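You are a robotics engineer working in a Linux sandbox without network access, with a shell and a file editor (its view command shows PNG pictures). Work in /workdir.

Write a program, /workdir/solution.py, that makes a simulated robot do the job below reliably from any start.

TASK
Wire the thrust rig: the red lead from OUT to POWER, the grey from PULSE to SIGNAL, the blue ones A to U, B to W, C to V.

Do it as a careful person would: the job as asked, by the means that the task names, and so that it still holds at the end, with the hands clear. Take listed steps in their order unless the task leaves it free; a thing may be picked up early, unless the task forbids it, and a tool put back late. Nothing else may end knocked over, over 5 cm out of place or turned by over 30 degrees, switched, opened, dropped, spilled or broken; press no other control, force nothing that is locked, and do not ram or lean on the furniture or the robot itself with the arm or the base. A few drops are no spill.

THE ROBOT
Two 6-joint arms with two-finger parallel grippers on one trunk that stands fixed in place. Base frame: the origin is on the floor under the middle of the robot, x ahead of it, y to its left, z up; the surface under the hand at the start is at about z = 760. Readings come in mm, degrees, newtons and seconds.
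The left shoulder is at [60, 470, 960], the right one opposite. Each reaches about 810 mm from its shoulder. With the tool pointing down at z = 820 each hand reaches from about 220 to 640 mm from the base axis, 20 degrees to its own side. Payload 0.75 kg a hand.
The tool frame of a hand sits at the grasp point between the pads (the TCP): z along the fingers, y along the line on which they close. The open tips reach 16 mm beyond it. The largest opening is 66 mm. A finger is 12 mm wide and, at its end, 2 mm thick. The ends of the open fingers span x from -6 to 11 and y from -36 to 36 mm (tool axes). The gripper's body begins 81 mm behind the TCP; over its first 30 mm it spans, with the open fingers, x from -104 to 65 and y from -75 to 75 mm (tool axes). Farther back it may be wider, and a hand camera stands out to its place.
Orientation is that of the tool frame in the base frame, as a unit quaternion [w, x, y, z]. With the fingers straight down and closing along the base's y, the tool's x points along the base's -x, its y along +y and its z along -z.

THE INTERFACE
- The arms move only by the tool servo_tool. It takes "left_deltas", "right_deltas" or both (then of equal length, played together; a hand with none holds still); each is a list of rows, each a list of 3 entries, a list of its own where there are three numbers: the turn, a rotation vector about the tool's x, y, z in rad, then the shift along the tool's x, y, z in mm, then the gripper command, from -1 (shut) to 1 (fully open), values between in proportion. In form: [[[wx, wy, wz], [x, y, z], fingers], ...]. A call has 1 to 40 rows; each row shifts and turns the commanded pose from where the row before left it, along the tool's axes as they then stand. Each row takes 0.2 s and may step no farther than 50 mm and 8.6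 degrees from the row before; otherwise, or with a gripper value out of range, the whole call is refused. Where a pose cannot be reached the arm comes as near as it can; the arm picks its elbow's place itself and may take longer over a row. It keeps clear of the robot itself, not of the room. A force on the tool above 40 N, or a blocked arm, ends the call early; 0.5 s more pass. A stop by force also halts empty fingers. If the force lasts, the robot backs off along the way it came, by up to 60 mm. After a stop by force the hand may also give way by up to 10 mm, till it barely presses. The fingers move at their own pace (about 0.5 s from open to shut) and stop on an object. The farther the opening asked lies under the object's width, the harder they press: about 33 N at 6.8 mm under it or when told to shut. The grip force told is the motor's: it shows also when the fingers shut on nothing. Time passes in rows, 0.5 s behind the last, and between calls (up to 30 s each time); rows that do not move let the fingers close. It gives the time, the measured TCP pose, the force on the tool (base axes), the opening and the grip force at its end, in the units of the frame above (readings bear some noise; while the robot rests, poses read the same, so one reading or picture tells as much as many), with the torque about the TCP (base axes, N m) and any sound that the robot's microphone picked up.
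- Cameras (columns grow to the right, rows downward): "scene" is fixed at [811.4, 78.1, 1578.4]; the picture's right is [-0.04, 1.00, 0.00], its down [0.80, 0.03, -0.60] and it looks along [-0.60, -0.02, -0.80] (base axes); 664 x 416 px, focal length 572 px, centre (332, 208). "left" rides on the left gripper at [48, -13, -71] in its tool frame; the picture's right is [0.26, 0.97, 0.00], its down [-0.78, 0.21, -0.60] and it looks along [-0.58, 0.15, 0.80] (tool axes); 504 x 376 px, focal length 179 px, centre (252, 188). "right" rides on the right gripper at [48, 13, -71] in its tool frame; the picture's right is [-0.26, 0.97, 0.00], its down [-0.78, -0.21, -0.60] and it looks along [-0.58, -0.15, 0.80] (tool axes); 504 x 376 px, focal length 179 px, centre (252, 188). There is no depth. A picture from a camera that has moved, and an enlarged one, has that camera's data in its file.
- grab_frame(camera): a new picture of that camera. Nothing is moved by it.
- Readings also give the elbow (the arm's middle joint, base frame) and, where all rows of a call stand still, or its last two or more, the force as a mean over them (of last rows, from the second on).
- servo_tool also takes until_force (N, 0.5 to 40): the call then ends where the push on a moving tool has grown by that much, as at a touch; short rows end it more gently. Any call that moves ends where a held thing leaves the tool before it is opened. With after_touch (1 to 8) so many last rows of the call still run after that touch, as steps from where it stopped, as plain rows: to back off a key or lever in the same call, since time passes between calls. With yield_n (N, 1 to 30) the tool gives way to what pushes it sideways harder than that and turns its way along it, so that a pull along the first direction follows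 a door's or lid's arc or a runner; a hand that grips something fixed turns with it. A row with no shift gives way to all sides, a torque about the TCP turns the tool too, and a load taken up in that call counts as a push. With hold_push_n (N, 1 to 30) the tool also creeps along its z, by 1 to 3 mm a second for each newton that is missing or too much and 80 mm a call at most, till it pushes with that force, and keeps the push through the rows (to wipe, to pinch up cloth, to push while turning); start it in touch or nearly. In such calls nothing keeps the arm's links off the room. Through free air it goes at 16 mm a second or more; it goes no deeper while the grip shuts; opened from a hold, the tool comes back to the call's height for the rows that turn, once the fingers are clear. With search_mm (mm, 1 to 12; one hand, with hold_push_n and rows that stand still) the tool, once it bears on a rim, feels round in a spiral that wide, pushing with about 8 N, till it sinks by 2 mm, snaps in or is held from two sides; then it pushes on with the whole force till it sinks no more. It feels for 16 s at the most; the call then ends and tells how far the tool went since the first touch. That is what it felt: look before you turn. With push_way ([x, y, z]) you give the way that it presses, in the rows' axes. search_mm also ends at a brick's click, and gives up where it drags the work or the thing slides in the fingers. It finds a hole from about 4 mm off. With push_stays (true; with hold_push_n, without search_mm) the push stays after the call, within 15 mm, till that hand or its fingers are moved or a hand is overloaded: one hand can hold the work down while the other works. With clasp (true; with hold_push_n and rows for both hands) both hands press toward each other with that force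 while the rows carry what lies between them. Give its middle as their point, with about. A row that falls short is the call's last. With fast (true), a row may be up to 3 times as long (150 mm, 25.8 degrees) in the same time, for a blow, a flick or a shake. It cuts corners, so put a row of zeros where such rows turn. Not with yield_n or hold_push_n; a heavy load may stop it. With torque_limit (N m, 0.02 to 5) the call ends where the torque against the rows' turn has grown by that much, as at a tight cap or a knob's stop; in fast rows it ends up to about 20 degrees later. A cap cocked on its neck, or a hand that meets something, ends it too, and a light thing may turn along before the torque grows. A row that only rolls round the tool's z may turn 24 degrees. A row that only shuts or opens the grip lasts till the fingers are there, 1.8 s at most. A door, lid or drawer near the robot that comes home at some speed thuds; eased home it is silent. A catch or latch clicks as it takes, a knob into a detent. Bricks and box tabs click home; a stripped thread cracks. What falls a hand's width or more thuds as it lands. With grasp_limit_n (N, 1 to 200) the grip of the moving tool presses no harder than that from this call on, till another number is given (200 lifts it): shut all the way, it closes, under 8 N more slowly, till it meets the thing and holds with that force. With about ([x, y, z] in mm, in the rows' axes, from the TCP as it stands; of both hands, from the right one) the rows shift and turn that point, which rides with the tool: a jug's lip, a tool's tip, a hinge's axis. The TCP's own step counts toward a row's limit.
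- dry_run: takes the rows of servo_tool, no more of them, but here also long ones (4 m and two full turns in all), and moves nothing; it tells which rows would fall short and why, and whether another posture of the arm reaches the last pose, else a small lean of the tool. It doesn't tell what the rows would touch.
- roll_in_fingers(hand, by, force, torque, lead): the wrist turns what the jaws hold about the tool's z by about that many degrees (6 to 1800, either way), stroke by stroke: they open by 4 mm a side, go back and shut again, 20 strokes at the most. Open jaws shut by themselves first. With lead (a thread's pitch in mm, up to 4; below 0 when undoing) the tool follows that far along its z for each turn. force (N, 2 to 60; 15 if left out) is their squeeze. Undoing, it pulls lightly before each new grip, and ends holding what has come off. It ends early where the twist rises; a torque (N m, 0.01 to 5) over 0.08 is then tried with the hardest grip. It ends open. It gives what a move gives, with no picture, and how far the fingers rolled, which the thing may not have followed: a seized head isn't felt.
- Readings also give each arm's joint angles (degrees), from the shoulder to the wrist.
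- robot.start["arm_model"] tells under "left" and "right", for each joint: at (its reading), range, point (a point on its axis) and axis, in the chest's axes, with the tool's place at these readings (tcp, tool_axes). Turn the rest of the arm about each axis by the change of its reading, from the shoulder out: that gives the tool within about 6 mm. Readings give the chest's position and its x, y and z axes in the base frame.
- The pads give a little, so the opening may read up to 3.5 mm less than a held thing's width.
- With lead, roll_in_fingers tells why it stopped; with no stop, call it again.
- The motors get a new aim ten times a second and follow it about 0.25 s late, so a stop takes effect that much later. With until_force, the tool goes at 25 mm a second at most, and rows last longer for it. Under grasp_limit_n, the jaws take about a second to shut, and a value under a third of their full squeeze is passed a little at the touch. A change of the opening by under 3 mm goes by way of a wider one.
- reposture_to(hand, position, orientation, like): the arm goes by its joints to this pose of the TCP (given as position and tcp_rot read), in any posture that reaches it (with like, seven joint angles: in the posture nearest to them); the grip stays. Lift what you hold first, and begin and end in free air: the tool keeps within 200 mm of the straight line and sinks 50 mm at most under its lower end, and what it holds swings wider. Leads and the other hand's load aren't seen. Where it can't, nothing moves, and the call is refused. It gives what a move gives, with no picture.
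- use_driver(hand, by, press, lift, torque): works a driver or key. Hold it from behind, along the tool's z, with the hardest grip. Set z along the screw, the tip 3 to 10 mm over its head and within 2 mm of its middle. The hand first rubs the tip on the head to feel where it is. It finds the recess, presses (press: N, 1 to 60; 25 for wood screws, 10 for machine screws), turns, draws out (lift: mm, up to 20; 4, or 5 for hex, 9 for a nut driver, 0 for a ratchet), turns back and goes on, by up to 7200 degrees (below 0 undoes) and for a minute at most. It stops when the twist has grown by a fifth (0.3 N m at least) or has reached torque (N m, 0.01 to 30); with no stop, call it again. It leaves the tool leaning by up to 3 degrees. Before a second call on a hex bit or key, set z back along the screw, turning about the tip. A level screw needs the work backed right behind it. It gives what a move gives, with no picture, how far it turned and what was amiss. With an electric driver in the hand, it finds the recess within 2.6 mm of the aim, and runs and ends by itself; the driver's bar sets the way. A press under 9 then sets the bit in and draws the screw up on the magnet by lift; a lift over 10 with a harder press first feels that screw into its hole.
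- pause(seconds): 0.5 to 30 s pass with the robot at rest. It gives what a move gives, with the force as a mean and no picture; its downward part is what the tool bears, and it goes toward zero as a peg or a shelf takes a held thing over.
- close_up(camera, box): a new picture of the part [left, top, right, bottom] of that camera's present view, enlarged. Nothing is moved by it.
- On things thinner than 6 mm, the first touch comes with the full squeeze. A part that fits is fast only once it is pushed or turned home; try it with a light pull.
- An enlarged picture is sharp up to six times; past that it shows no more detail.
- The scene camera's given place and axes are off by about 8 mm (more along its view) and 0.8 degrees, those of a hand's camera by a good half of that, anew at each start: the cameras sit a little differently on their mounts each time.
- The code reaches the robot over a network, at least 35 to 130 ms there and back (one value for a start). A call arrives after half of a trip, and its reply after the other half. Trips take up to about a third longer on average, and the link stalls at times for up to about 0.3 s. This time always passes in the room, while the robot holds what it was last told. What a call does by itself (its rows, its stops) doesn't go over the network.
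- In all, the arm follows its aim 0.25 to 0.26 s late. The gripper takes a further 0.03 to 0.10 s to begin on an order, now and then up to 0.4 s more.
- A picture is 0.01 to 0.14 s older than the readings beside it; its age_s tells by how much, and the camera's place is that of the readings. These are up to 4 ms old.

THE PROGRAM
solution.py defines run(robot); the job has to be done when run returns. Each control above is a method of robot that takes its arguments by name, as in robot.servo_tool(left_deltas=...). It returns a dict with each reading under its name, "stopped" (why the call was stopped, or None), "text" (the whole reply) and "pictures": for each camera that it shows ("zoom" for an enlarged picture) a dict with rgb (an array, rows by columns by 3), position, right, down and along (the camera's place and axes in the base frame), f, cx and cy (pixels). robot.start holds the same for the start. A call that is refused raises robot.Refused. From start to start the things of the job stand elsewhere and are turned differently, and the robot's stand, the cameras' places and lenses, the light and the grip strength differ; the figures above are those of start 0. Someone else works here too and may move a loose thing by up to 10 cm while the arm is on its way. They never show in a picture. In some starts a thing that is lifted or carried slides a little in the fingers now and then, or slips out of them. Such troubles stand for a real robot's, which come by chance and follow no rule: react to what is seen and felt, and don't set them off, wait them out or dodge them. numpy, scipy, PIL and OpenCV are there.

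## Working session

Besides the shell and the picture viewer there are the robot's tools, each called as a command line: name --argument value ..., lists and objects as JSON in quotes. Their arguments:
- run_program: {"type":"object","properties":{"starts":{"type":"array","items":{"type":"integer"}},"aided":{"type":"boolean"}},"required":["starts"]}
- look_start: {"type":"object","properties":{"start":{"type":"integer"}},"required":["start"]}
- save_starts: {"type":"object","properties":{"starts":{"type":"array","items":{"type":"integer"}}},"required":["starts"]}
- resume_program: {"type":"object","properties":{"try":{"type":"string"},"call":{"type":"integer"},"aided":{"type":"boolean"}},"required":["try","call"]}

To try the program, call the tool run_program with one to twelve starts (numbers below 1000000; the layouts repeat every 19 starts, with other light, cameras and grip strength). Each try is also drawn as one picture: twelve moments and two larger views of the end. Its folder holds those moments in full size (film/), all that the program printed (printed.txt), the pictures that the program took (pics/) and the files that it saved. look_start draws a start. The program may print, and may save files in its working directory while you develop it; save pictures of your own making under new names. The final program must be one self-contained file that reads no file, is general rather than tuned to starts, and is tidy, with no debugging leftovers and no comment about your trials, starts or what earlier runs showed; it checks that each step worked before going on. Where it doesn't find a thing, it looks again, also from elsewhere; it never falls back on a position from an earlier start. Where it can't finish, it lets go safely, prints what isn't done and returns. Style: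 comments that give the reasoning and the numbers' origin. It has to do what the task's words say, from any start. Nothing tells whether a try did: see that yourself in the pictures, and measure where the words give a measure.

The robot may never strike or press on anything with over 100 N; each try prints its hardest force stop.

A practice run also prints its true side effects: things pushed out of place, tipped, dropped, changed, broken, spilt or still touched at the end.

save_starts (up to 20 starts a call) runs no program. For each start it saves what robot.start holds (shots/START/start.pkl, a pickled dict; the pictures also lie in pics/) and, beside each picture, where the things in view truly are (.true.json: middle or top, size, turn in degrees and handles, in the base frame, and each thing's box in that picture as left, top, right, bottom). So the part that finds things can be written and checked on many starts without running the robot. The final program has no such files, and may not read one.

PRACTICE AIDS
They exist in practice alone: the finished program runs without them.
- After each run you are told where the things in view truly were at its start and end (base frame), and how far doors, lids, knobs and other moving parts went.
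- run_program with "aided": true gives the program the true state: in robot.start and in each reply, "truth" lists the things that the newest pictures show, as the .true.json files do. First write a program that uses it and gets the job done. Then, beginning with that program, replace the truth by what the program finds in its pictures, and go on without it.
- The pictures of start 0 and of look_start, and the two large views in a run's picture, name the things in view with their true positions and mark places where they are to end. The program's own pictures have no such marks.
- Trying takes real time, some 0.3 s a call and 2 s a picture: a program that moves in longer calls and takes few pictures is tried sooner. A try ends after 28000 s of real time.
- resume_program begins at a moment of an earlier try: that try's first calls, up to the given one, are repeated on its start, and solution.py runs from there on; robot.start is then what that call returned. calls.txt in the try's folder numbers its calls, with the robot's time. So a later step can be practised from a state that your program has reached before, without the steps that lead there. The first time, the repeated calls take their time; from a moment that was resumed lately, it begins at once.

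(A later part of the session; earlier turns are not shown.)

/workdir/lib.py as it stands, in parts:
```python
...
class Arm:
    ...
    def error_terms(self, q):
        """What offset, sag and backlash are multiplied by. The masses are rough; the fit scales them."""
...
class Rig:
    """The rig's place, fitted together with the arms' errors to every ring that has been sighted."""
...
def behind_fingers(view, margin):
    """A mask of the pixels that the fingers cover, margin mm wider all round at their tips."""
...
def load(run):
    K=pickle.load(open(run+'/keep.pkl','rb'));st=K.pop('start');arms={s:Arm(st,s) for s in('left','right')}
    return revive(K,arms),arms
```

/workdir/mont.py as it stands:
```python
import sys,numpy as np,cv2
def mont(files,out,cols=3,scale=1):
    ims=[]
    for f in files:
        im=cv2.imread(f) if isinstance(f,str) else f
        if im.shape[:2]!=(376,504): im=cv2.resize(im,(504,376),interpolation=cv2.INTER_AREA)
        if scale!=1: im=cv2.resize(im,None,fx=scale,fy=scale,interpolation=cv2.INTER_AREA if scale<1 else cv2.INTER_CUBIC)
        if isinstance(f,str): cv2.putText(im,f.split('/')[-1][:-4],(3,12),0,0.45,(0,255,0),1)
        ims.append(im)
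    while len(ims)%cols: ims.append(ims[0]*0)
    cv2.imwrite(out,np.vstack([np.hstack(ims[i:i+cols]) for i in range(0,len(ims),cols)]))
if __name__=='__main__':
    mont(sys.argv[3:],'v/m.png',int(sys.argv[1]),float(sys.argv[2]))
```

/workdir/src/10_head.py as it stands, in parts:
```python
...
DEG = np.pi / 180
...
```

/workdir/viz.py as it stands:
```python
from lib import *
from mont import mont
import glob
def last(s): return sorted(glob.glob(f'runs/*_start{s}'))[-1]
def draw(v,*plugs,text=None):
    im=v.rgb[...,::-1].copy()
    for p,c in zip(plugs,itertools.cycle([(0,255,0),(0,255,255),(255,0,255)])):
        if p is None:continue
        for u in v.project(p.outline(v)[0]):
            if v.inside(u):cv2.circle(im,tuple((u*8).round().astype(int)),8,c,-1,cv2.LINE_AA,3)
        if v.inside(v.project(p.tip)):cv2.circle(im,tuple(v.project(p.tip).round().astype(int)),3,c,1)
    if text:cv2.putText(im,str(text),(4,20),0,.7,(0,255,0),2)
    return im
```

run_program --starts '[0,1,2,3,4,5,6,7,8,9]' --aided true

```text
start 0: the program ran to its end; ended at 71 s after 66 calls; force stops 0; side effects: none; picture: runs/011_start0/film.png
truly, at the start (base frame, mm): red rig lead middle [377.0, 275.0, 762.0]; red rig plug middle [346.0, 374.0, 766.0], turned 116.0 degrees; red rig plug middle [385.0, 379.0, 766.0], turned 84.0 degrees; grey rig lead middle [315.0, 238.0, 762.0]; grey rig plug middle [262.0, 330.0, 766.0], turned 94.0 degrees; grey rig plug middle [300.0, 343.0, 766.0], turned 121.0 degrees; blue rig lead middle [336.0, 7.0, 762.0]; blue rig plug middle [278.0, 95.0, 766.0], turned 97.0 degrees; blue rig plug middle [315.0, 111.0, 766.0], turned 125.0 degrees; blue rig lead middle [395.0, -219.0, 762.0]; blue rig plug middle [356.0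, -124.0, 766.0], turned 82.0 degrees; blue rig plug middle [380.0, -114.0, 766.0], turned 126.0 degrees; blue rig lead middle [315.0, -192.0, 762.0]; blue rig plug middle [256.0, -101.0, 766.0], turned 105.0 degrees; blue rig plug middle [295.0, -92.0, 766.0], turned -155.0 degrees; sponge middle [575.0, 25.0, 769.0]
truly, at the end (base frame, mm): red rig lead middle [377.0, 275.0, 762.0]; red rig plug middle [346.0, 374.0, 766.0], turned 116.0 degrees; red rig plug middle [385.0, 379.0, 766.0], turned 84.0 degrees; grey rig lead middle [315.0, 238.0, 762.0]; grey rig plug middle [262.0, 330.0, 766.0], turned 94.0 degrees; grey rig plug middle [300.0, 343.0, 766.0], turned 121.0 degrees; blue rig lead middle [336.0, 7.0, 762.0]; blue rig plug middle [278.0, 95.0, 766.0], turned 97.0 degrees; blue rig plug middle [315.0, 111.0, 766.0], turned 125.0 degrees; blue rig lead middle [395.0, -219.0, 762.0]; blue rig plug middle [356.0, -124.0, 766.0], turned 82.0 degrees; blue rig plug middle [380.0, -114.0, 766.0], turned 126.0 degrees; blue rig lead middle [315.0, -192.0, 762.0]; blue rig plug middle [256.0, -101.0, 766.0], turned 105.0 degrees; blue rig plug middle [295.0, -92.0, 766.0], turned -155.0 degrees; sponge middle [575.0, 25.0, 769.0]
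truly, parts that move: transmitter bind button slides from 0 (shut) to 2 (open) mm: -0 at the start, -0 to -0 on the way, -0 at the end; fourth motor turns from 0 (shut) to 360 (open) degrees: 0 at the start, 0 to 0 on the way, 0 at the end

start 1: the program ran to its end; ended at 72 s after 66 calls; force stops 0; side effects: none; picture: runs/011_start1/film.png
truly, at the start (base frame, mm): red rig lead middle [453.0, 235.0, 762.0]; red rig plug middle [429.0, 325.0, 766.0], turned 127.0 degrees; red rig plug middle [466.0, 340.0, 766.0], turned 64.0 degrees; grey rig lead middle [351.0, 248.0, 762.0]; grey rig plug middle [327.0, 351.0, 766.0], turned 77.0 degrees; grey rig plug middle [367.0, 353.0, 766.0], turned 104.0 degrees; blue rig lead middle [369.0, -82.0, 762.0]; blue rig plug middle [342.0, 20.0, 766.0], turned 78.0 degrees; blue rig plug middle [382.0, 23.0, 766.0], turned 106.0 degrees; blue rig lead middle [436.0, -269.0, 762.0]; blue rig plug middle [398.0, -171.0, 766.0], turned 84.0 degrees; blue rig plug middle [438.0, -164.0, 766.0], turned 112.0 degrees; blue rig lead middle [310.0, -231.0, 762.0]; blue rig plug middle [297.0, -127.0, 766.0], turned 71.0 degrees; blue rig plug middle [337.0, -129.0, 766.0], turned 99.0 degrees
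truly, at the end (base frame, mm): red rig lead middle [453.0, 235.0, 762.0]; red rig plug middle [429.0, 325.0, 766.0], turned 127.0 degrees; red rig plug middle [466.0, 340.0, 766.0], turned 64.0 degrees; grey rig lead middle [351.0, 248.0, 762.0]; grey rig plug middle [327.0, 351.0, 766.0], turned 77.0 degrees; grey rig plug middle [367.0, 353.0, 766.0], turned 104.0 degrees; blue rig lead middle [369.0, -82.0, 762.0]; blue rig plug middle [342.0, 20.0, 766.0], turned 78.0 degrees; blue rig plug middle [382.0, 23.0, 766.0], turned 106.0 degrees; blue rig lead middle [436.0, -269.0, 762.0]; blue rig plug middle [398.0, -171.0, 766.0], turned 84.0 degrees; blue rig plug middle [438.0, -164.0, 766.0], turned 112.0 degrees; blue rig lead middle [310.0, -231.0, 762.0]; blue rig plug middle [297.0, -127.0, 766.0], turned 71.0 degrees; blue rig plug middle [337.0, -129.0, 766.0], turned 99.0 degrees; sponge middle [625.0, -25.0, 769.0]
truly, parts that move: transmitter bind button slides from 0 (shut) to 2 (open) mm: -0 at the start, -0 to -0 on the way, -0 at the end; fourth motor turns from 0 (shut) to 360 (open) degrees: 0 at the start, 0 to 0 on the way, 0 at the end

start 2: the program ran to its end; ended at 73 s after 66 calls; force stops 0; side effects: none; picture: runs/011_start2/film.png
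truly, at the start (base frame, mm): red rig lead middle [440.0, 233.0, 762.0]; red rig plug middle [449.0, 323.0, 766.0], turned 109.0 degrees; red rig plug middle [489.0, 325.0, 766.0], turned 23.0 degrees; grey rig lead middle [291.0, 156.0, 762.0]; grey rig plug middle [308.0, 262.0, 766.0], turned 34.0 degrees; grey rig plug middle [345.0, 248.0, 766.0], turned 63.0 degrees; blue rig lead middle [340.0, -88.0, 762.0]; blue rig plug middle [319.0, 15.0, 766.0], turned 76.0 degrees; blue rig plug middle [359.0, 15.0, 766.0], turned 103.0 degrees; blue rig lead middle [419.0, -248.0, 762.0]; blue rig plug middle [402.0, -144.0, 766.0], turned 73.0 degrees; blue rig plug middle [442.0, -145.0, 766.0], turned 101.0 degrees; blue rig lead middle [319.0, -154.0, 763.0]; blue rig plug middle [306.0, -49.0, 766.0], turned 16.0 degrees; blue rig plug middle [346.0, -52.0, 766.0], turned -70.0 degrees; sponge middle [625.0, -25.0, 769.0]
truly, at the end (base frame, mm): red rig lead middle [440.0, 233.0, 762.0]; red rig plug middle [449.0, 323.0, 766.0], turned 109.0 degrees; red rig plug middle [489.0, 325.0, 766.0], turned 23.0 degrees; grey rig lead middle [291.0, 156.0, 762.0]; grey rig plug middle [308.0, 262.0, 766.0], turned 34.0 degrees; grey rig plug middle [345.0, 248.0, 766.0], turned 63.0 degrees; blue rig lead middle [340.0, -88.0, 762.0]; blue rig plug middle [319.0, 15.0, 766.0], turned 76.0 degrees; blue rig plug middle [359.0, 15.0, 766.0], turned 103.0 degrees; blue rig lead middle [419.0, -248.0, 762.0]; blue rig plug middle [402.0, -144.0, 766.0], turned 73.0 degrees; blue rig plug middle [442.0, -145.0, 766.0], turned 101.0 degrees; blue rig lead middle [319.0, -154.0, 763.0]; blue rig plug middle [306.0, -49.0, 766.0], turned 16.0 degrees; blue rig plug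 middle [346.0, -52.0, 766.0], turned -70.0 degrees; sponge middle [625.0, -25.0, 769.0]
truly, parts that move: transmitter bind button slides from 0 (shut) to 2 (open) mm: -0 at the start, -0 to -0 on the way, -0 at the end; fourth motor turns from 0 (shut) to 360 (open) degrees: 0 at the start, 0 to 0 on the way, 0 at the end

start 3: the program ran to its end; ended at 73 s after 66 calls; force stops 0; side effects: none; picture: runs/011_start3/film.png
truly, at the start (base frame, mm): red rig lead middle [429.0, 234.0, 762.0]; red rig plug middle [451.0, 331.0, 766.0], turned 77.0 degrees; red rig plug middle [490.0, 320.0, 766.0], turned -5.0 degrees; grey rig lead middle [326.0, 179.0, 762.0]; grey rig plug middle [302.0, 283.0, 766.0], turned 77.0 degrees; grey rig plug middle [342.0, 285.0, 766.0], turned 104.0 degrees; blue rig lead middle [407.0, -106.0, 762.0]; blue rig plug middle [384.0, -12.0, 766.0], turned 74.0 degrees; blue rig plug middle [424.0, -9.0, 766.0], turned 33.0 degrees; blue rig lead middle [441.0, -265.0, 762.0]; blue rig plug middle [397.0, -169.0, 766.0], turned 70.0 degrees; blue rig plug middle [435.0, -160.0, 766.0], turned 144.0 degrees; blue rig lead middle [352.0, -188.0, 762.0]; blue rig plug middle [311.0, -90.0, 766.0], turned 84.0 degrees; blue rig plug middle [351.0, -82.0, 766.0], turned -15.0 degrees; sponge middle [625.0, -25.0, 769.0]
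truly, at the end (base frame, mm): red rig lead middle [429.0, 234.0, 762.0]; red rig plug middle [451.0, 331.0, 766.0], turned 77.0 degrees; red rig plug middle [490.0, 320.0, 766.0], turned -5.0 degrees; grey rig lead middle [326.0, 179.0, 762.0]; grey rig plug middle [302.0, 283.0, 766.0], turned 77.0 degrees; grey rig plug middle [342.0, 285.0, 766.0], turned 104.0 degrees; blue rig lead middle [407.0, -106.0, 762.0]; blue rig plug middle [384.0, -12.0, 766.0], turned 74.0 degrees; blue rig plug middle [424.0, -9.0, 766.0], turned 33.0 degrees; blue rig lead middle [441.0, -265.0, 762.0]; blue rig plug middle [397.0, -169.0, 766.0], turned 70.0 degrees; blue rig plug middle [435.0, -160.0, 766.0], turned 144.0 degrees; blue rig lead middle [352.0, -188.0, 762.0]; blue rig plug middle [311.0, -90.0, 766.0], turned 84.0 degrees; blue rig plug middle [351.0, -82.0, 766.0], turned -15.0 degrees; sponge middle [625.0, -25.0, 769.0]
truly, parts that move: fourth motor turns from 0 (shut) to 360 (open) degrees: 0 at the start, 0 to 0 on the way, 0 at the end; transmitter bind button slides from 0 (shut) to 2 (open) mm: -0 at the start, -0 to -0 on the way, -0 at the end

start 4: the program ran to its end; ended at 70 s after 66 calls; force stops 0; side effects: none; picture: runs/011_start4/film.png
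truly, at the start (base frame, mm): red rig lead middle [419.0, 159.0, 764.0]; red rig plug middle [433.0, 265.0, 766.0], turned 91.0 degrees; red rig plug middle [466.0, 243.0, 766.0], turned 38.0 degrees; grey rig lead middle [377.0, 72.0, 762.0]; grey rig plug middle [357.0, 177.0, 766.0], turned 73.0 degrees; grey rig plug middle [397.0, 177.0, 766.0], turned 89.0 degrees; blue rig lead middle [430.0, -101.0, 762.0]; blue rig plug middle [426.0, 6.0, 766.0], turned 67.0 degrees; blue rig plug middle [462.0, -12.0, 766.0], turned 40.0 degrees; blue rig lead middle [436.0, -217.0, 762.0]; blue rig plug middle [367.0, -136.0, 766.0], turned 142.0 degrees; blue rig plug middle [406.0, -131.0, 766.0], turned 58.0 degrees; blue rig lead middle [418.0, -340.0, 762.0]; blue rig plug middle [383.0, -240.0, 766.0], turned 82.0 degrees; blue rig plug middle [422.0, -234.0, 766.0], turned 92.0 degrees; fourth propeller nut middle [655.0, 328.0, 869.0], turned -90.0 degrees
truly, at the end (base frame, mm): red rig lead middle [419.0, 159.0, 764.0]; red rig plug middle [433.0, 265.0, 766.0], turned 91.0 degrees; red rig plug middle [466.0, 243.0, 766.0], turned 38.0 degrees; grey rig lead middle [377.0, 72.0, 762.0]; grey rig plug middle [357.0, 177.0, 766.0], turned 73.0 degrees; grey rig plug middle [397.0, 177.0, 766.0], turned 89.0 degrees; blue rig lead middle [430.0, -101.0, 762.0]; blue rig plug middle [426.0, 6.0, 766.0], turned 67.0 degrees; blue rig plug middle [462.0, -12.0, 766.0], turned 40.0 degrees; blue rig lead middle [436.0, -217.0, 762.0]; blue rig plug middle [367.0, -136.0, 766.0], turned 142.0 degrees; blue rig plug middle [406.0, -131.0, 766.0], turned 58.0 degrees; blue rig lead middle [418.0, -340.0, 762.0]; blue rig plug middle [383.0, -240.0, 766.0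], turned 82.0 degrees; blue rig plug middle [422.0, -234.0, 766.0], turned 92.0 degrees; sponge middle [675.0, -75.0, 769.0]
truly, parts that move: fourth motor turns from 0 (shut) to 360 (open) degrees: 0 at the start, 0 to 0 on the way, 0 at the end; transmitter bind button slides from 0 (shut) to 2 (open) mm: -0 at the start, -0 to -0 on the way, -0 at the end

start 5: the program ran to its end; ended at 76 s after 66 calls; force stops 0; side effects: none; picture: runs/011_start5/film.png
truly, at the start (base frame, mm): red rig lead middle [442.0, 310.0, 762.0]; red rig plug middle [469.0, 411.0, 766.0], turned 84.0 degrees; red rig plug middle [505.0, 393.0, 766.0], turned 52.0 degrees; grey rig lead middle [359.0, 113.0, 762.0]; grey rig plug middle [353.0, 219.0, 766.0], turned 67.0 degrees; grey rig plug middle [393.0, 214.0, 766.0], turned 95.0 degrees; blue rig lead middle [467.0, -35.0, 767.0]; blue rig plug middle [441.0, 26.0, 766.0], turned 58.0 degrees; blue rig plug middle [472.0, 50.0, 766.0], turned -145.0 degrees; blue rig lead middle [463.0, -182.0, 762.0]; blue rig plug middle [448.0, -78.0, 766.0], turned 49.0 degrees; blue rig plug middle [488.0, -80.0, 766.0], turned 111.0 degrees; blue rig lead middle [360.0, -154.0, 762.0]; blue rig plug middle [351.0, -48.0, 766.0], turned 67.0 degrees; blue rig plug middle [391.0, -53.0, 766.0], turned 98.0 degrees
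truly, at the end (base frame, mm): red rig lead middle [442.0, 310.0, 762.0]; red rig plug middle [469.0, 411.0, 766.0], turned 84.0 degrees; red rig plug middle [505.0, 393.0, 766.0], turned 52.0 degrees; grey rig lead middle [359.0, 113.0, 762.0]; grey rig plug middle [353.0, 219.0, 766.0], turned 67.0 degrees; grey rig plug middle [393.0, 214.0, 766.0], turned 95.0 degrees; blue rig lead middle [467.0, -35.0, 767.0]; blue rig plug middle [441.0, 26.0, 766.0], turned 58.0 degrees; blue rig plug middle [472.0, 50.0, 766.0], turned -145.0 degrees; blue rig lead middle [463.0, -182.0, 762.0]; blue rig plug middle [448.0, -78.0, 766.0], turned 49.0 degrees; blue rig plug middle [488.0, -80.0, 766.0], turned 111.0 degrees; blue rig lead middle [360.0, -154.0, 762.0]; blue rig plug middle [351.0, -48.0, 766.0], turned 67.0 degrees; blue rig plug middle [391.0, -53.0, 766.0], turned 98.0 degrees; sponge middle [675.0, 25.0, 769.0]
truly, parts that move: transmitter bind button slides from 0 (shut) to 2 (open) mm: -0 at the start, -0 to -0 on the way, -0 at the end; fourth motor turns from 0 (shut) to 360 (open) degrees: 0 at the start, 0 to 0 on the way, 0 at the end

start 6: the program ran to its end; ended at 73 s after 66 calls; force stops 0; side effects: none; picture: runs/011_start6/film.png
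truly, at the start (base frame, mm): red rig lead middle [417.0, 243.0, 762.0]; red rig plug middle [388.0, 343.0, 766.0], turned 115.0 degrees; red rig plug middle [428.0, 346.0, 766.0], turned 83.0 degrees; grey rig lead middle [295.0, 160.0, 762.0]; grey rig plug middle [331.0, 261.0, 766.0], turned 30.0 degrees; grey rig plug middle [366.0, 240.0, 766.0], turned 38.0 degrees; blue rig lead middle [394.0, -76.0, 772.0]; blue rig plug middle [358.0, 1.0, 766.0], turned 91.0 degrees; blue rig plug middle [397.0, -7.0, 766.0], turned 135.0 degrees; blue rig lead middle [407.0, -210.0, 762.0]; blue rig plug middle [385.0, -106.0, 766.0], turned 71.0 degrees; blue rig plug middle [425.0, -106.0, 766.0], turned 95.0 degrees; blue rig lead middle [305.0, -156.0, 762.0]; blue rig plug middle [313.0, -50.0, 766.0], turned 57.0 degrees; blue rig plug middle [351.0, -61.0, 766.0], turned 67.0 degrees
truly, at the end (base frame, mm): red rig lead middle [417.0, 243.0, 762.0]; red rig plug middle [388.0, 343.0, 766.0], turned 115.0 degrees; red rig plug middle [428.0, 346.0, 766.0], turned 83.0 degrees; grey rig lead middle [295.0, 160.0, 762.0]; grey rig plug middle [331.0, 261.0, 766.0], turned 30.0 degrees; grey rig plug middle [366.0, 240.0, 766.0], turned 38.0 degrees; blue rig lead middle [394.0, -76.0, 772.0]; blue rig plug middle [358.0, 1.0, 766.0], turned 91.0 degrees; blue rig plug middle [397.0, -7.0, 766.0], turned 135.0 degrees; blue rig lead middle [407.0, -210.0, 762.0]; blue rig plug middle [385.0, -106.0, 766.0], turned 71.0 degrees; blue rig plug middle [425.0, -106.0, 766.0], turned 95.0 degrees; blue rig lead middle [305.0, -156.0, 762.0]; blue rig plug middle [313.0, -50.0, 766.0], turned 57.0 degrees; blue rig plug middle [351.0, -61.0, 766.0], turned 67.0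 degrees; sponge middle [625.0, 25.0, 769.0]
truly, parts that move: transmitter bind button slides from 0 (shut) to 2 (open) mm: -0 at the start, -0 to -0 on the way, -0 at the end; fourth motor turns from 0 (shut) to 360 (open) degrees: 0 at the start, 0 to 0 on the way, 0 at the end

start 7: the program ran to its end; ended at 71 s after 66 calls; force stops 0; side effects: none; picture: runs/011_start7/film.png
truly, at the start (base frame, mm): red rig lead middle [440.0, 114.0, 762.0]; red rig plug middle [389.0, 199.0, 766.0], turned 133.0 degrees; red rig plug middle [423.0, 220.0, 766.0], turned 113.0 degrees; grey rig lead middle [273.0, 118.0, 762.0]; grey rig plug middle [309.0, 219.0, 766.0], turned -56.0 degrees; grey rig plug middle [343.0, 198.0, 766.0], turned -20.0 degrees; blue rig lead middle [363.0, -65.0, 763.0]; blue rig plug middle [357.0, 39.0, 766.0], turned 112.0 degrees; blue rig plug middle [389.0, 15.0, 766.0], turned 20.0 degrees; blue rig lead middle [360.0, -152.0, 763.0]; blue rig plug middle [306.0, -59.0, 766.0], turned 106.0 degrees; blue rig plug middle [345.0, -55.0, 766.0], turned 91.0 degrees; blue rig lead middle [310.0, -284.0, 762.0]; blue rig plug middle [307.0, -178.0, 766.0], turned 64.0 degrees; blue rig plug middle [346.0, -185.0, 766.0], turned 69.0 degrees; sponge middle [625.0, -25.0, 769.0]
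truly, at the end (base frame, mm): red rig lead middle [440.0, 114.0, 762.0]; red rig plug middle [389.0, 199.0, 766.0], turned 133.0 degrees; red rig plug middle [423.0, 220.0, 766.0], turned 113.0 degrees; grey rig lead middle [273.0, 118.0, 762.0]; grey rig plug middle [309.0, 219.0, 766.0], turned -56.0 degrees; grey rig plug middle [343.0, 198.0, 766.0], turned -20.0 degrees; blue rig lead middle [363.0, -65.0, 763.0]; blue rig plug middle [357.0, 39.0, 766.0], turned 112.0 degrees; blue rig plug middle [389.0, 15.0, 766.0], turned 20.0 degrees; blue rig lead middle [360.0, -152.0, 763.0]; blue rig plug middle [306.0, -59.0, 766.0], turned 106.0 degrees; blue rig plug middle [345.0, -55.0, 766.0], turned 91.0 degrees; blue rig lead middle [310.0, -284.0, 762.0]; blue rig plug middle [307.0, -178.0, 766.0], turned 64.0 degrees; blue rig plug middle [346.0, -185.0, 766.0], turned 69.0 degrees; sponge middle [625.0, -25.0, 769.0]
truly, parts that move: fourth motor turns from 0 (shut) to 360 (open) degrees: 0 at the start, 0 to 0 on the way, 0 at the end; transmitter bind button slides from 0 (shut) to 2 (open) mm: -0 at the start, -0 to -0 on the way, -0 at the end

start 8: the program ran to its end; ended at 76 s after 66 calls; force stops 0; side effects: none; picture: runs/011_start8/film.png
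truly, at the start (base frame, mm): red rig lead middle [443.0, 115.0, 762.0]; red rig plug middle [393.0, 199.0, 766.0], turned 141.0 degrees; red rig plug middle [427.0, 221.0, 766.0], turned 115.0 degrees; grey rig lead middle [343.0, 194.0, 762.0]; grey rig plug middle [324.0, 298.0, 766.0], turned 74.0 degrees; grey rig plug middle [364.0, 298.0, 766.0], turned 101.0 degrees; blue rig lead middle [412.0, -117.0, 768.0]; blue rig plug middle [391.0, -49.0, 766.0], turned 28.0 degrees; blue rig plug middle [429.0, -37.0, 766.0], turned -46.0 degrees; blue rig lead middle [398.0, -252.0, 762.0]; blue rig plug middle [400.0, -146.0, 766.0], turned 89.0 degrees; blue rig plug middle [439.0, -155.0, 766.0], turned 72.0 degrees; blue rig lead middle [389.0, -320.0, 763.0]; blue rig plug middle [284.0, -279.0, 766.0], turned 165.0 degrees; blue rig plug middle [368.0, -206.0, 767.0], turned -66.0 degrees; transmitter bind button middle [674.0, 107.0, 802.0], slid to -0.0 (shut 0.0, open 2.0)
truly, at the end (base frame, mm): red rig lead middle [443.0, 115.0, 762.0]; red rig plug middle [393.0, 199.0, 766.0], turned 141.0 degrees; red rig plug middle [427.0, 221.0, 766.0], turned 115.0 degrees; grey rig lead middle [343.0, 194.0, 762.0]; grey rig plug middle [324.0, 298.0, 766.0], turned 74.0 degrees; grey rig plug middle [364.0, 298.0, 766.0], turned 101.0 degrees; blue rig lead middle [412.0, -117.0, 768.0]; blue rig plug middle [391.0, -49.0, 766.0], turned 28.0 degrees; blue rig plug middle [429.0, -37.0, 766.0], turned -46.0 degrees; blue rig lead middle [398.0, -252.0, 762.0]; blue rig plug middle [400.0, -146.0, 766.0], turned 89.0 degrees; blue rig plug middle [439.0, -155.0, 766.0], turned 72.0 degrees; blue rig lead middle [389.0, -320.0, 763.0]; blue rig plug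 middle [284.0, -279.0, 766.0], turned 165.0 degrees; blue rig plug middle [368.0, -206.0, 767.0], turned -66.0 degrees; sponge middle [625.0, -25.0, 769.0]
truly, parts that move: transmitter bind button slides from 0 (shut) to 2 (open) mm: -0 at the start, -0 to -0 on the way, -0 at the end; fourth motor turns from 0 (shut) to 360 (open) degrees: 0 at the start, 0 to 0 on the way, 0 at the end

start 9: the program ran to its end; ended at 73 s after 66 calls; force stops 0; side effects: none; picture: runs/011_start9/film.png
truly, at the start (base frame, mm): red rig lead middle [441.0, 85.0, 762.0]; red rig plug middle [388.0, 168.0, 766.0], turned 143.0 degrees; red rig plug middle [421.0, 190.0, 766.0], turned 118.0 degrees; grey rig lead middle [295.0, 105.0, 762.0]; grey rig plug middle [304.0, 211.0, 766.0], turned 56.0 degrees; grey rig plug middle [343.0, 200.0, 766.0], turned 84.0 degrees; blue rig lead middle [406.0, -37.0, 762.0]; blue rig plug middle [362.0, 59.0, 766.0], turned 88.0 degrees; blue rig plug middle [401.0, 68.0, 766.0], turned 116.0 degrees; blue rig lead middle [402.0, -259.0, 762.0]; blue rig plug middle [390.0, -154.0, 766.0], turned 70.0 degrees; blue rig plug middle [430.0, -157.0, 766.0], turned 98.0 degrees; blue rig lead middle [294.0, -312.0, 762.0]; blue rig plug middle [323.0, -210.0, 766.0], turned 32.0 degrees; blue rig plug middle [359.0, -229.0, 766.0], turned 47.0 degrees; sponge middle [625.0, -25.0, 769.0]
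truly, at the end (base frame, mm): red rig lead middle [441.0, 85.0, 762.0]; red rig plug middle [388.0, 168.0, 766.0], turned 143.0 degrees; red rig plug middle [421.0, 190.0, 766.0], turned 118.0 degrees; grey rig lead middle [295.0, 105.0, 762.0]; grey rig plug middle [304.0, 211.0, 766.0], turned 56.0 degrees; grey rig plug middle [343.0, 200.0, 766.0], turned 84.0 degrees; blue rig lead middle [406.0, -37.0, 762.0]; blue rig plug middle [362.0, 59.0, 766.0], turned 88.0 degrees; blue rig plug middle [401.0, 68.0, 766.0], turned 116.0 degrees; blue rig lead middle [402.0, -259.0, 762.0]; blue rig plug middle [390.0, -154.0, 766.0], turned 70.0 degrees; blue rig plug middle [430.0, -157.0, 766.0], turned 98.0 degrees; blue rig lead middle [294.0, -312.0, 762.0]; blue rig plug middle [323.0, -210.0, 766.0], turned 32.0 degrees; blue rig plug middle [359.0, -229.0, 766.0], turned 47.0 degrees; sponge middle [625.0, -25.0, 769.0]
truly, parts that move: transmitter bind button slides from 0 (shut) to 2 (open) mm: -0 at the start, -0 to -0 on the way, -0 at the end; fourth motor turns from 0 (shut) to 360 (open) degrees: 0 at the start, 0 to 0 on the way, 0 at the end
```

```bash
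cd /workdir; for s in 0 5; do grep -E "near|unreach|fingers|real|dry" runs/011_start$s/log.txt | cut -d' ' -f4- | cut -c1-330| tr '\n' ';'; echo; done; for s in 0 1 2 3 4 5 6 7 8 9; do grep -E "errors" runs/011_start$s/log.txt | cut -d']' -f3 | tr '\n' ' ';  grep -E "unreach|REPLY|Trace" runs/011_start$s/log.txt | cut -d' ' -f4- | cut -c1-60| tr '\n' ' '; grep -E "^0 \[[0-9]+ [0-9]+s\] \[" runs/011_start$s/log.txt | tail -1 | cut -d']' -f2; done; grep -h near runs/011_start*/log.txt | python3 -c "
import sys,re,numpy as np
L=list(sys.stdin);a=np.array([[float(x) for x in l.split('[')[2].strip(']\n').split()] for l in L if 'None' not in l]);print(len(L),len(a),a.std(0),np.abs(a).max(0))"
```

```text
near A 0 [-0.    0.34 -0.13];near POWER 0 [-0.    0.03 -0.  ];near PULSE 0 [ 0.   -0.13  0.22];near OUT 0 [ 0.   -0.02 -0.02];fingers [array([-0.66, -0.01])];fingers [array([0.05, 0.19])];near B 0 [ 0.   -0.38 -0.39];near C 0 [-0.    0.2  -0.25];near U 0 [-0.    0.19 -0.04];near W 0 [-0.    0.16 -0.22];fingers [array([0.52, 1.42]), array([0.31, 1.45])];fingers [array([0.35, 0.21]), array([-0.02,  0.46])];dry every row is in reach;real 96.96 cpu 3.43;
near A 0 [-0.   -0.31  0.17];near POWER 0 [ 0.    0.15 -0.03];near PULSE 0 [ 0.    0.1  -0.26];near OUT 0 [0.   0.2  0.05];fingers [array([ 0.44, -0.07]), array([0.28, 0.02])];fingers [array([-0.08, -0.02])];near B 0 [ 0.   -0.01  0.24];near C 0 [-0.    0.07  0.07];near U 0 [-0.    0.31 -0.16];near W 0 [-0.    0.11 -0.08];fingers [array([-1.11,  0.52]), array([-1.19,  0.91])];fingers [array([-0.52,  0.04]), array([-0.67,  0.48])];dry every row is in reach;real 101.30 cpu 3.41;
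 [-5.58  4.    0.34  [ 8.43  2.13 -7.23  [422.85  42.23 794.5    0.01
 [-0.49  2.3   2.37  [ 4.32 -7.71  0.57  [470.93 -16.96 793.04  -0.02
 [-2.86  3.98  1.3   [ 5.8   0.89 -0.43  [474.14 -12.9  794.76  -0.01
 [ 5.3  -6.74  2.81  [ 4.1  -2.94 -2.64  [469.34  -9.25 795.07  -0.  
 [-0.57  3.29 -4.36  [-4.34 -2.94  2.56  [522.97 -64.43 794.53  -0.  
 [-0.58  5.6   1.37  [ 5.34  0.43 -7.53  [522.98  40.1  795.31   0.  
 [0.56 7.54 8.13  [-8.73 -0.89  5.99  [472.54  38.01 794.33  -0.  
 [-4.72 -3.63  3.17  [ 3.2  -0.02 -9.56  [472.15  -9.72 796.35   0.  
 [  0.46  -1.06 -11.53  [-2.03  1.48  1.27  [469.87  -8.52 793.77   0.01
 [-2.37 -2.54 -0.41  [ 3.71  1.01 -5.9   [471.89 -13.05 794.37  -0.  
80 80 [0.00158114 0.19342311 0.26851676] [0.01 0.57 1.42]
```

```bash
cd /workdir && cat >> viz.py <<'E'
def scene(run):
    K,arms=load(run);e=K['end'][-1]
    for k in arms:arms[k].errors=e['errors'][k]
    rig=Rig((arms['left'],arms['right']));rig.state=e['rig'];return K,arms,rig
E
cat > /tmp/a.py <<'E'
import sys;sys.path.insert(0,'/workdir')
from viz import *
K,arms,rig=scene('runs/011_start4')
print([round(t['v'].f) for t in K['top']])
mont([t['v'].rgb[::-1,::-1,::-1]//(1+behind_fingers(t['v'],2)[::-1,::-1,None]*np.array([0,0,9])).astype(np.uint8) for t in K['top'][2:]],'v/m.png',2,1)
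E
python3 /tmp/a.py
```

```text
[265, 268, 193, 196, 212, 210, 195, 197]
```

View /workdir/v/m.png

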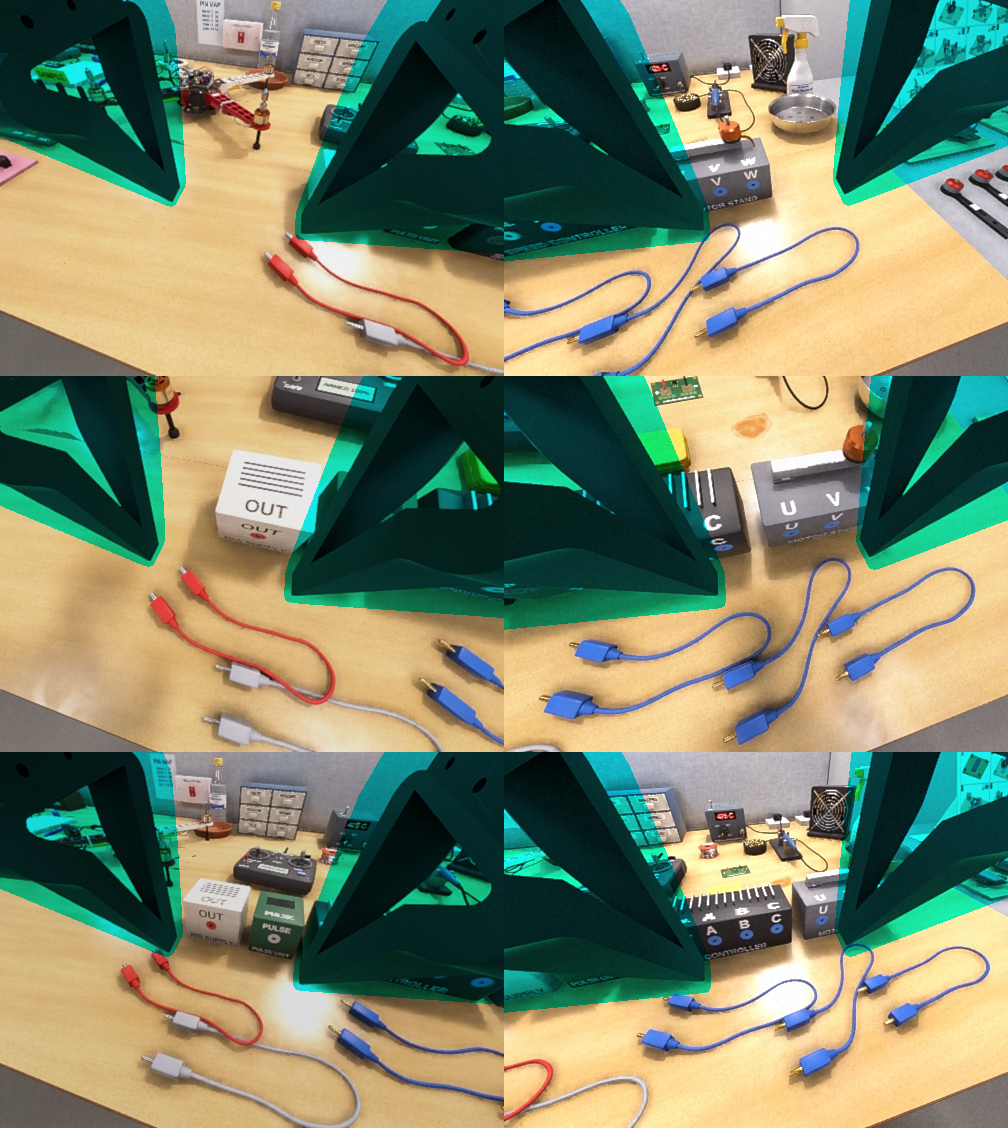

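```bash
cd /workdir && cat > /tmp/a.py <<'E'
import sys;sys.path.insert(0,'/workdir')
from viz import *
ims=[]
D=[]
for s in range(10):
    K,arms,rig=scene(f'runs/011_start{s}')
    for m in K['mv']:
        a=arms[m['side']];w=a.error_terms(m['q'])[1]
        D.append(np.r_[s*2+(a.sign>0),(m['q']-m['q0'])/DEG,(m['aim']-m['q'])/DEG,w])
D=np.array(D)
for j in range(6):
    im=np.full((376,504,3),255,np.uint8);d,l,w=D[:,1+j],D[:,7+j],D[:,13+j]
    if j==0:w=d
    lo,hi=np.percentile(l,[.5,99.5]);
    for k,dd,ll,ww in zip(D[:,0],d,l,w):
        if abs(dd)>3:cv2.circle(im,(int((ww-w.min())/np.ptp(w)*480+12),int(360-(ll-lo)/(hi-lo)*330)),4 if k==0 else 1,(255,0,0) if dd>0 else (0,0,255),-1)
    cv2.putText(im,'j%d lag %.2f..%.2f w %.2f..%.2f'%(j+1,lo,hi,w.min(),w.max()),(4,20),0,.6,(0,0,0),2);ims.append(im)
    o=[]
    for k in range(0,20,3):
        m=(D[:,0]==k)&(abs(d)>3);A=np.c_[np.sign(d),np.sign(d)*abs(w),w,w*0+1][m];c=np.linalg.lstsq(A,l[m],rcond=None)[0]
        o.append('(%.2f %.2f s%.2f)'%(l[m&(d<0)].mean(),l[m&(d>0)].mean(),(A@c-l[m]).std()))
    print(j+1,*o)
mont(ims,'v/m.png',3,.8)
E
python3 /tmp/a.py
```

```text
1 (-0.07 0.11 s0.21) (-0.11 0.21 s0.19) (-0.15 0.15 s0.12) (-0.16 0.31 s0.11) (-0.12 0.15 s0.12) (-0.18 0.19 s0.17) (-0.01 0.19 s0.24)
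2 (-0.93 0.75 s0.21) (-1.15 0.62 s0.31) (-1.12 0.68 s0.35) (-1.30 0.57 s0.33) (-1.23 0.48 s0.23) (-0.95 0.71 s0.35) (-0.88 0.52 s0.44)
3 (-0.51 0.30 s0.17) (-0.55 0.48 s0.18) (-0.49 0.40 s0.17) (-0.28 0.48 s0.43) (-0.38 0.46 s0.17) (-0.63 0.28 s0.30) (-0.26 0.39 s0.39)
4 (-0.46 -0.55 s0.28) (-0.62 -0.36 s0.29) (-0.06 0.02 s0.34) (-0.65 -0.34 s0.20) (-0.52 -0.44 s0.15) (-0.59 -0.36 s0.25) (-0.35 -0.20 s0.26)
5 (-0.17 0.22 s0.22) (-0.30 0.17 s0.21) (-0.40 0.24 s0.24) (-0.37 0.20 s0.39) (-0.26 0.22 s0.22) (-0.36 0.38 s0.18) (-0.38 0.09 s0.32)
6 (0.41 0.22 s0.29) (0.34 0.51 s0.58) (-0.26 0.07 s0.39) (0.07 0.46 s0.31) (0.10 0.42 s0.23) (0.20 0.24 s0.38) (0.13 0.33 s0.39)
```

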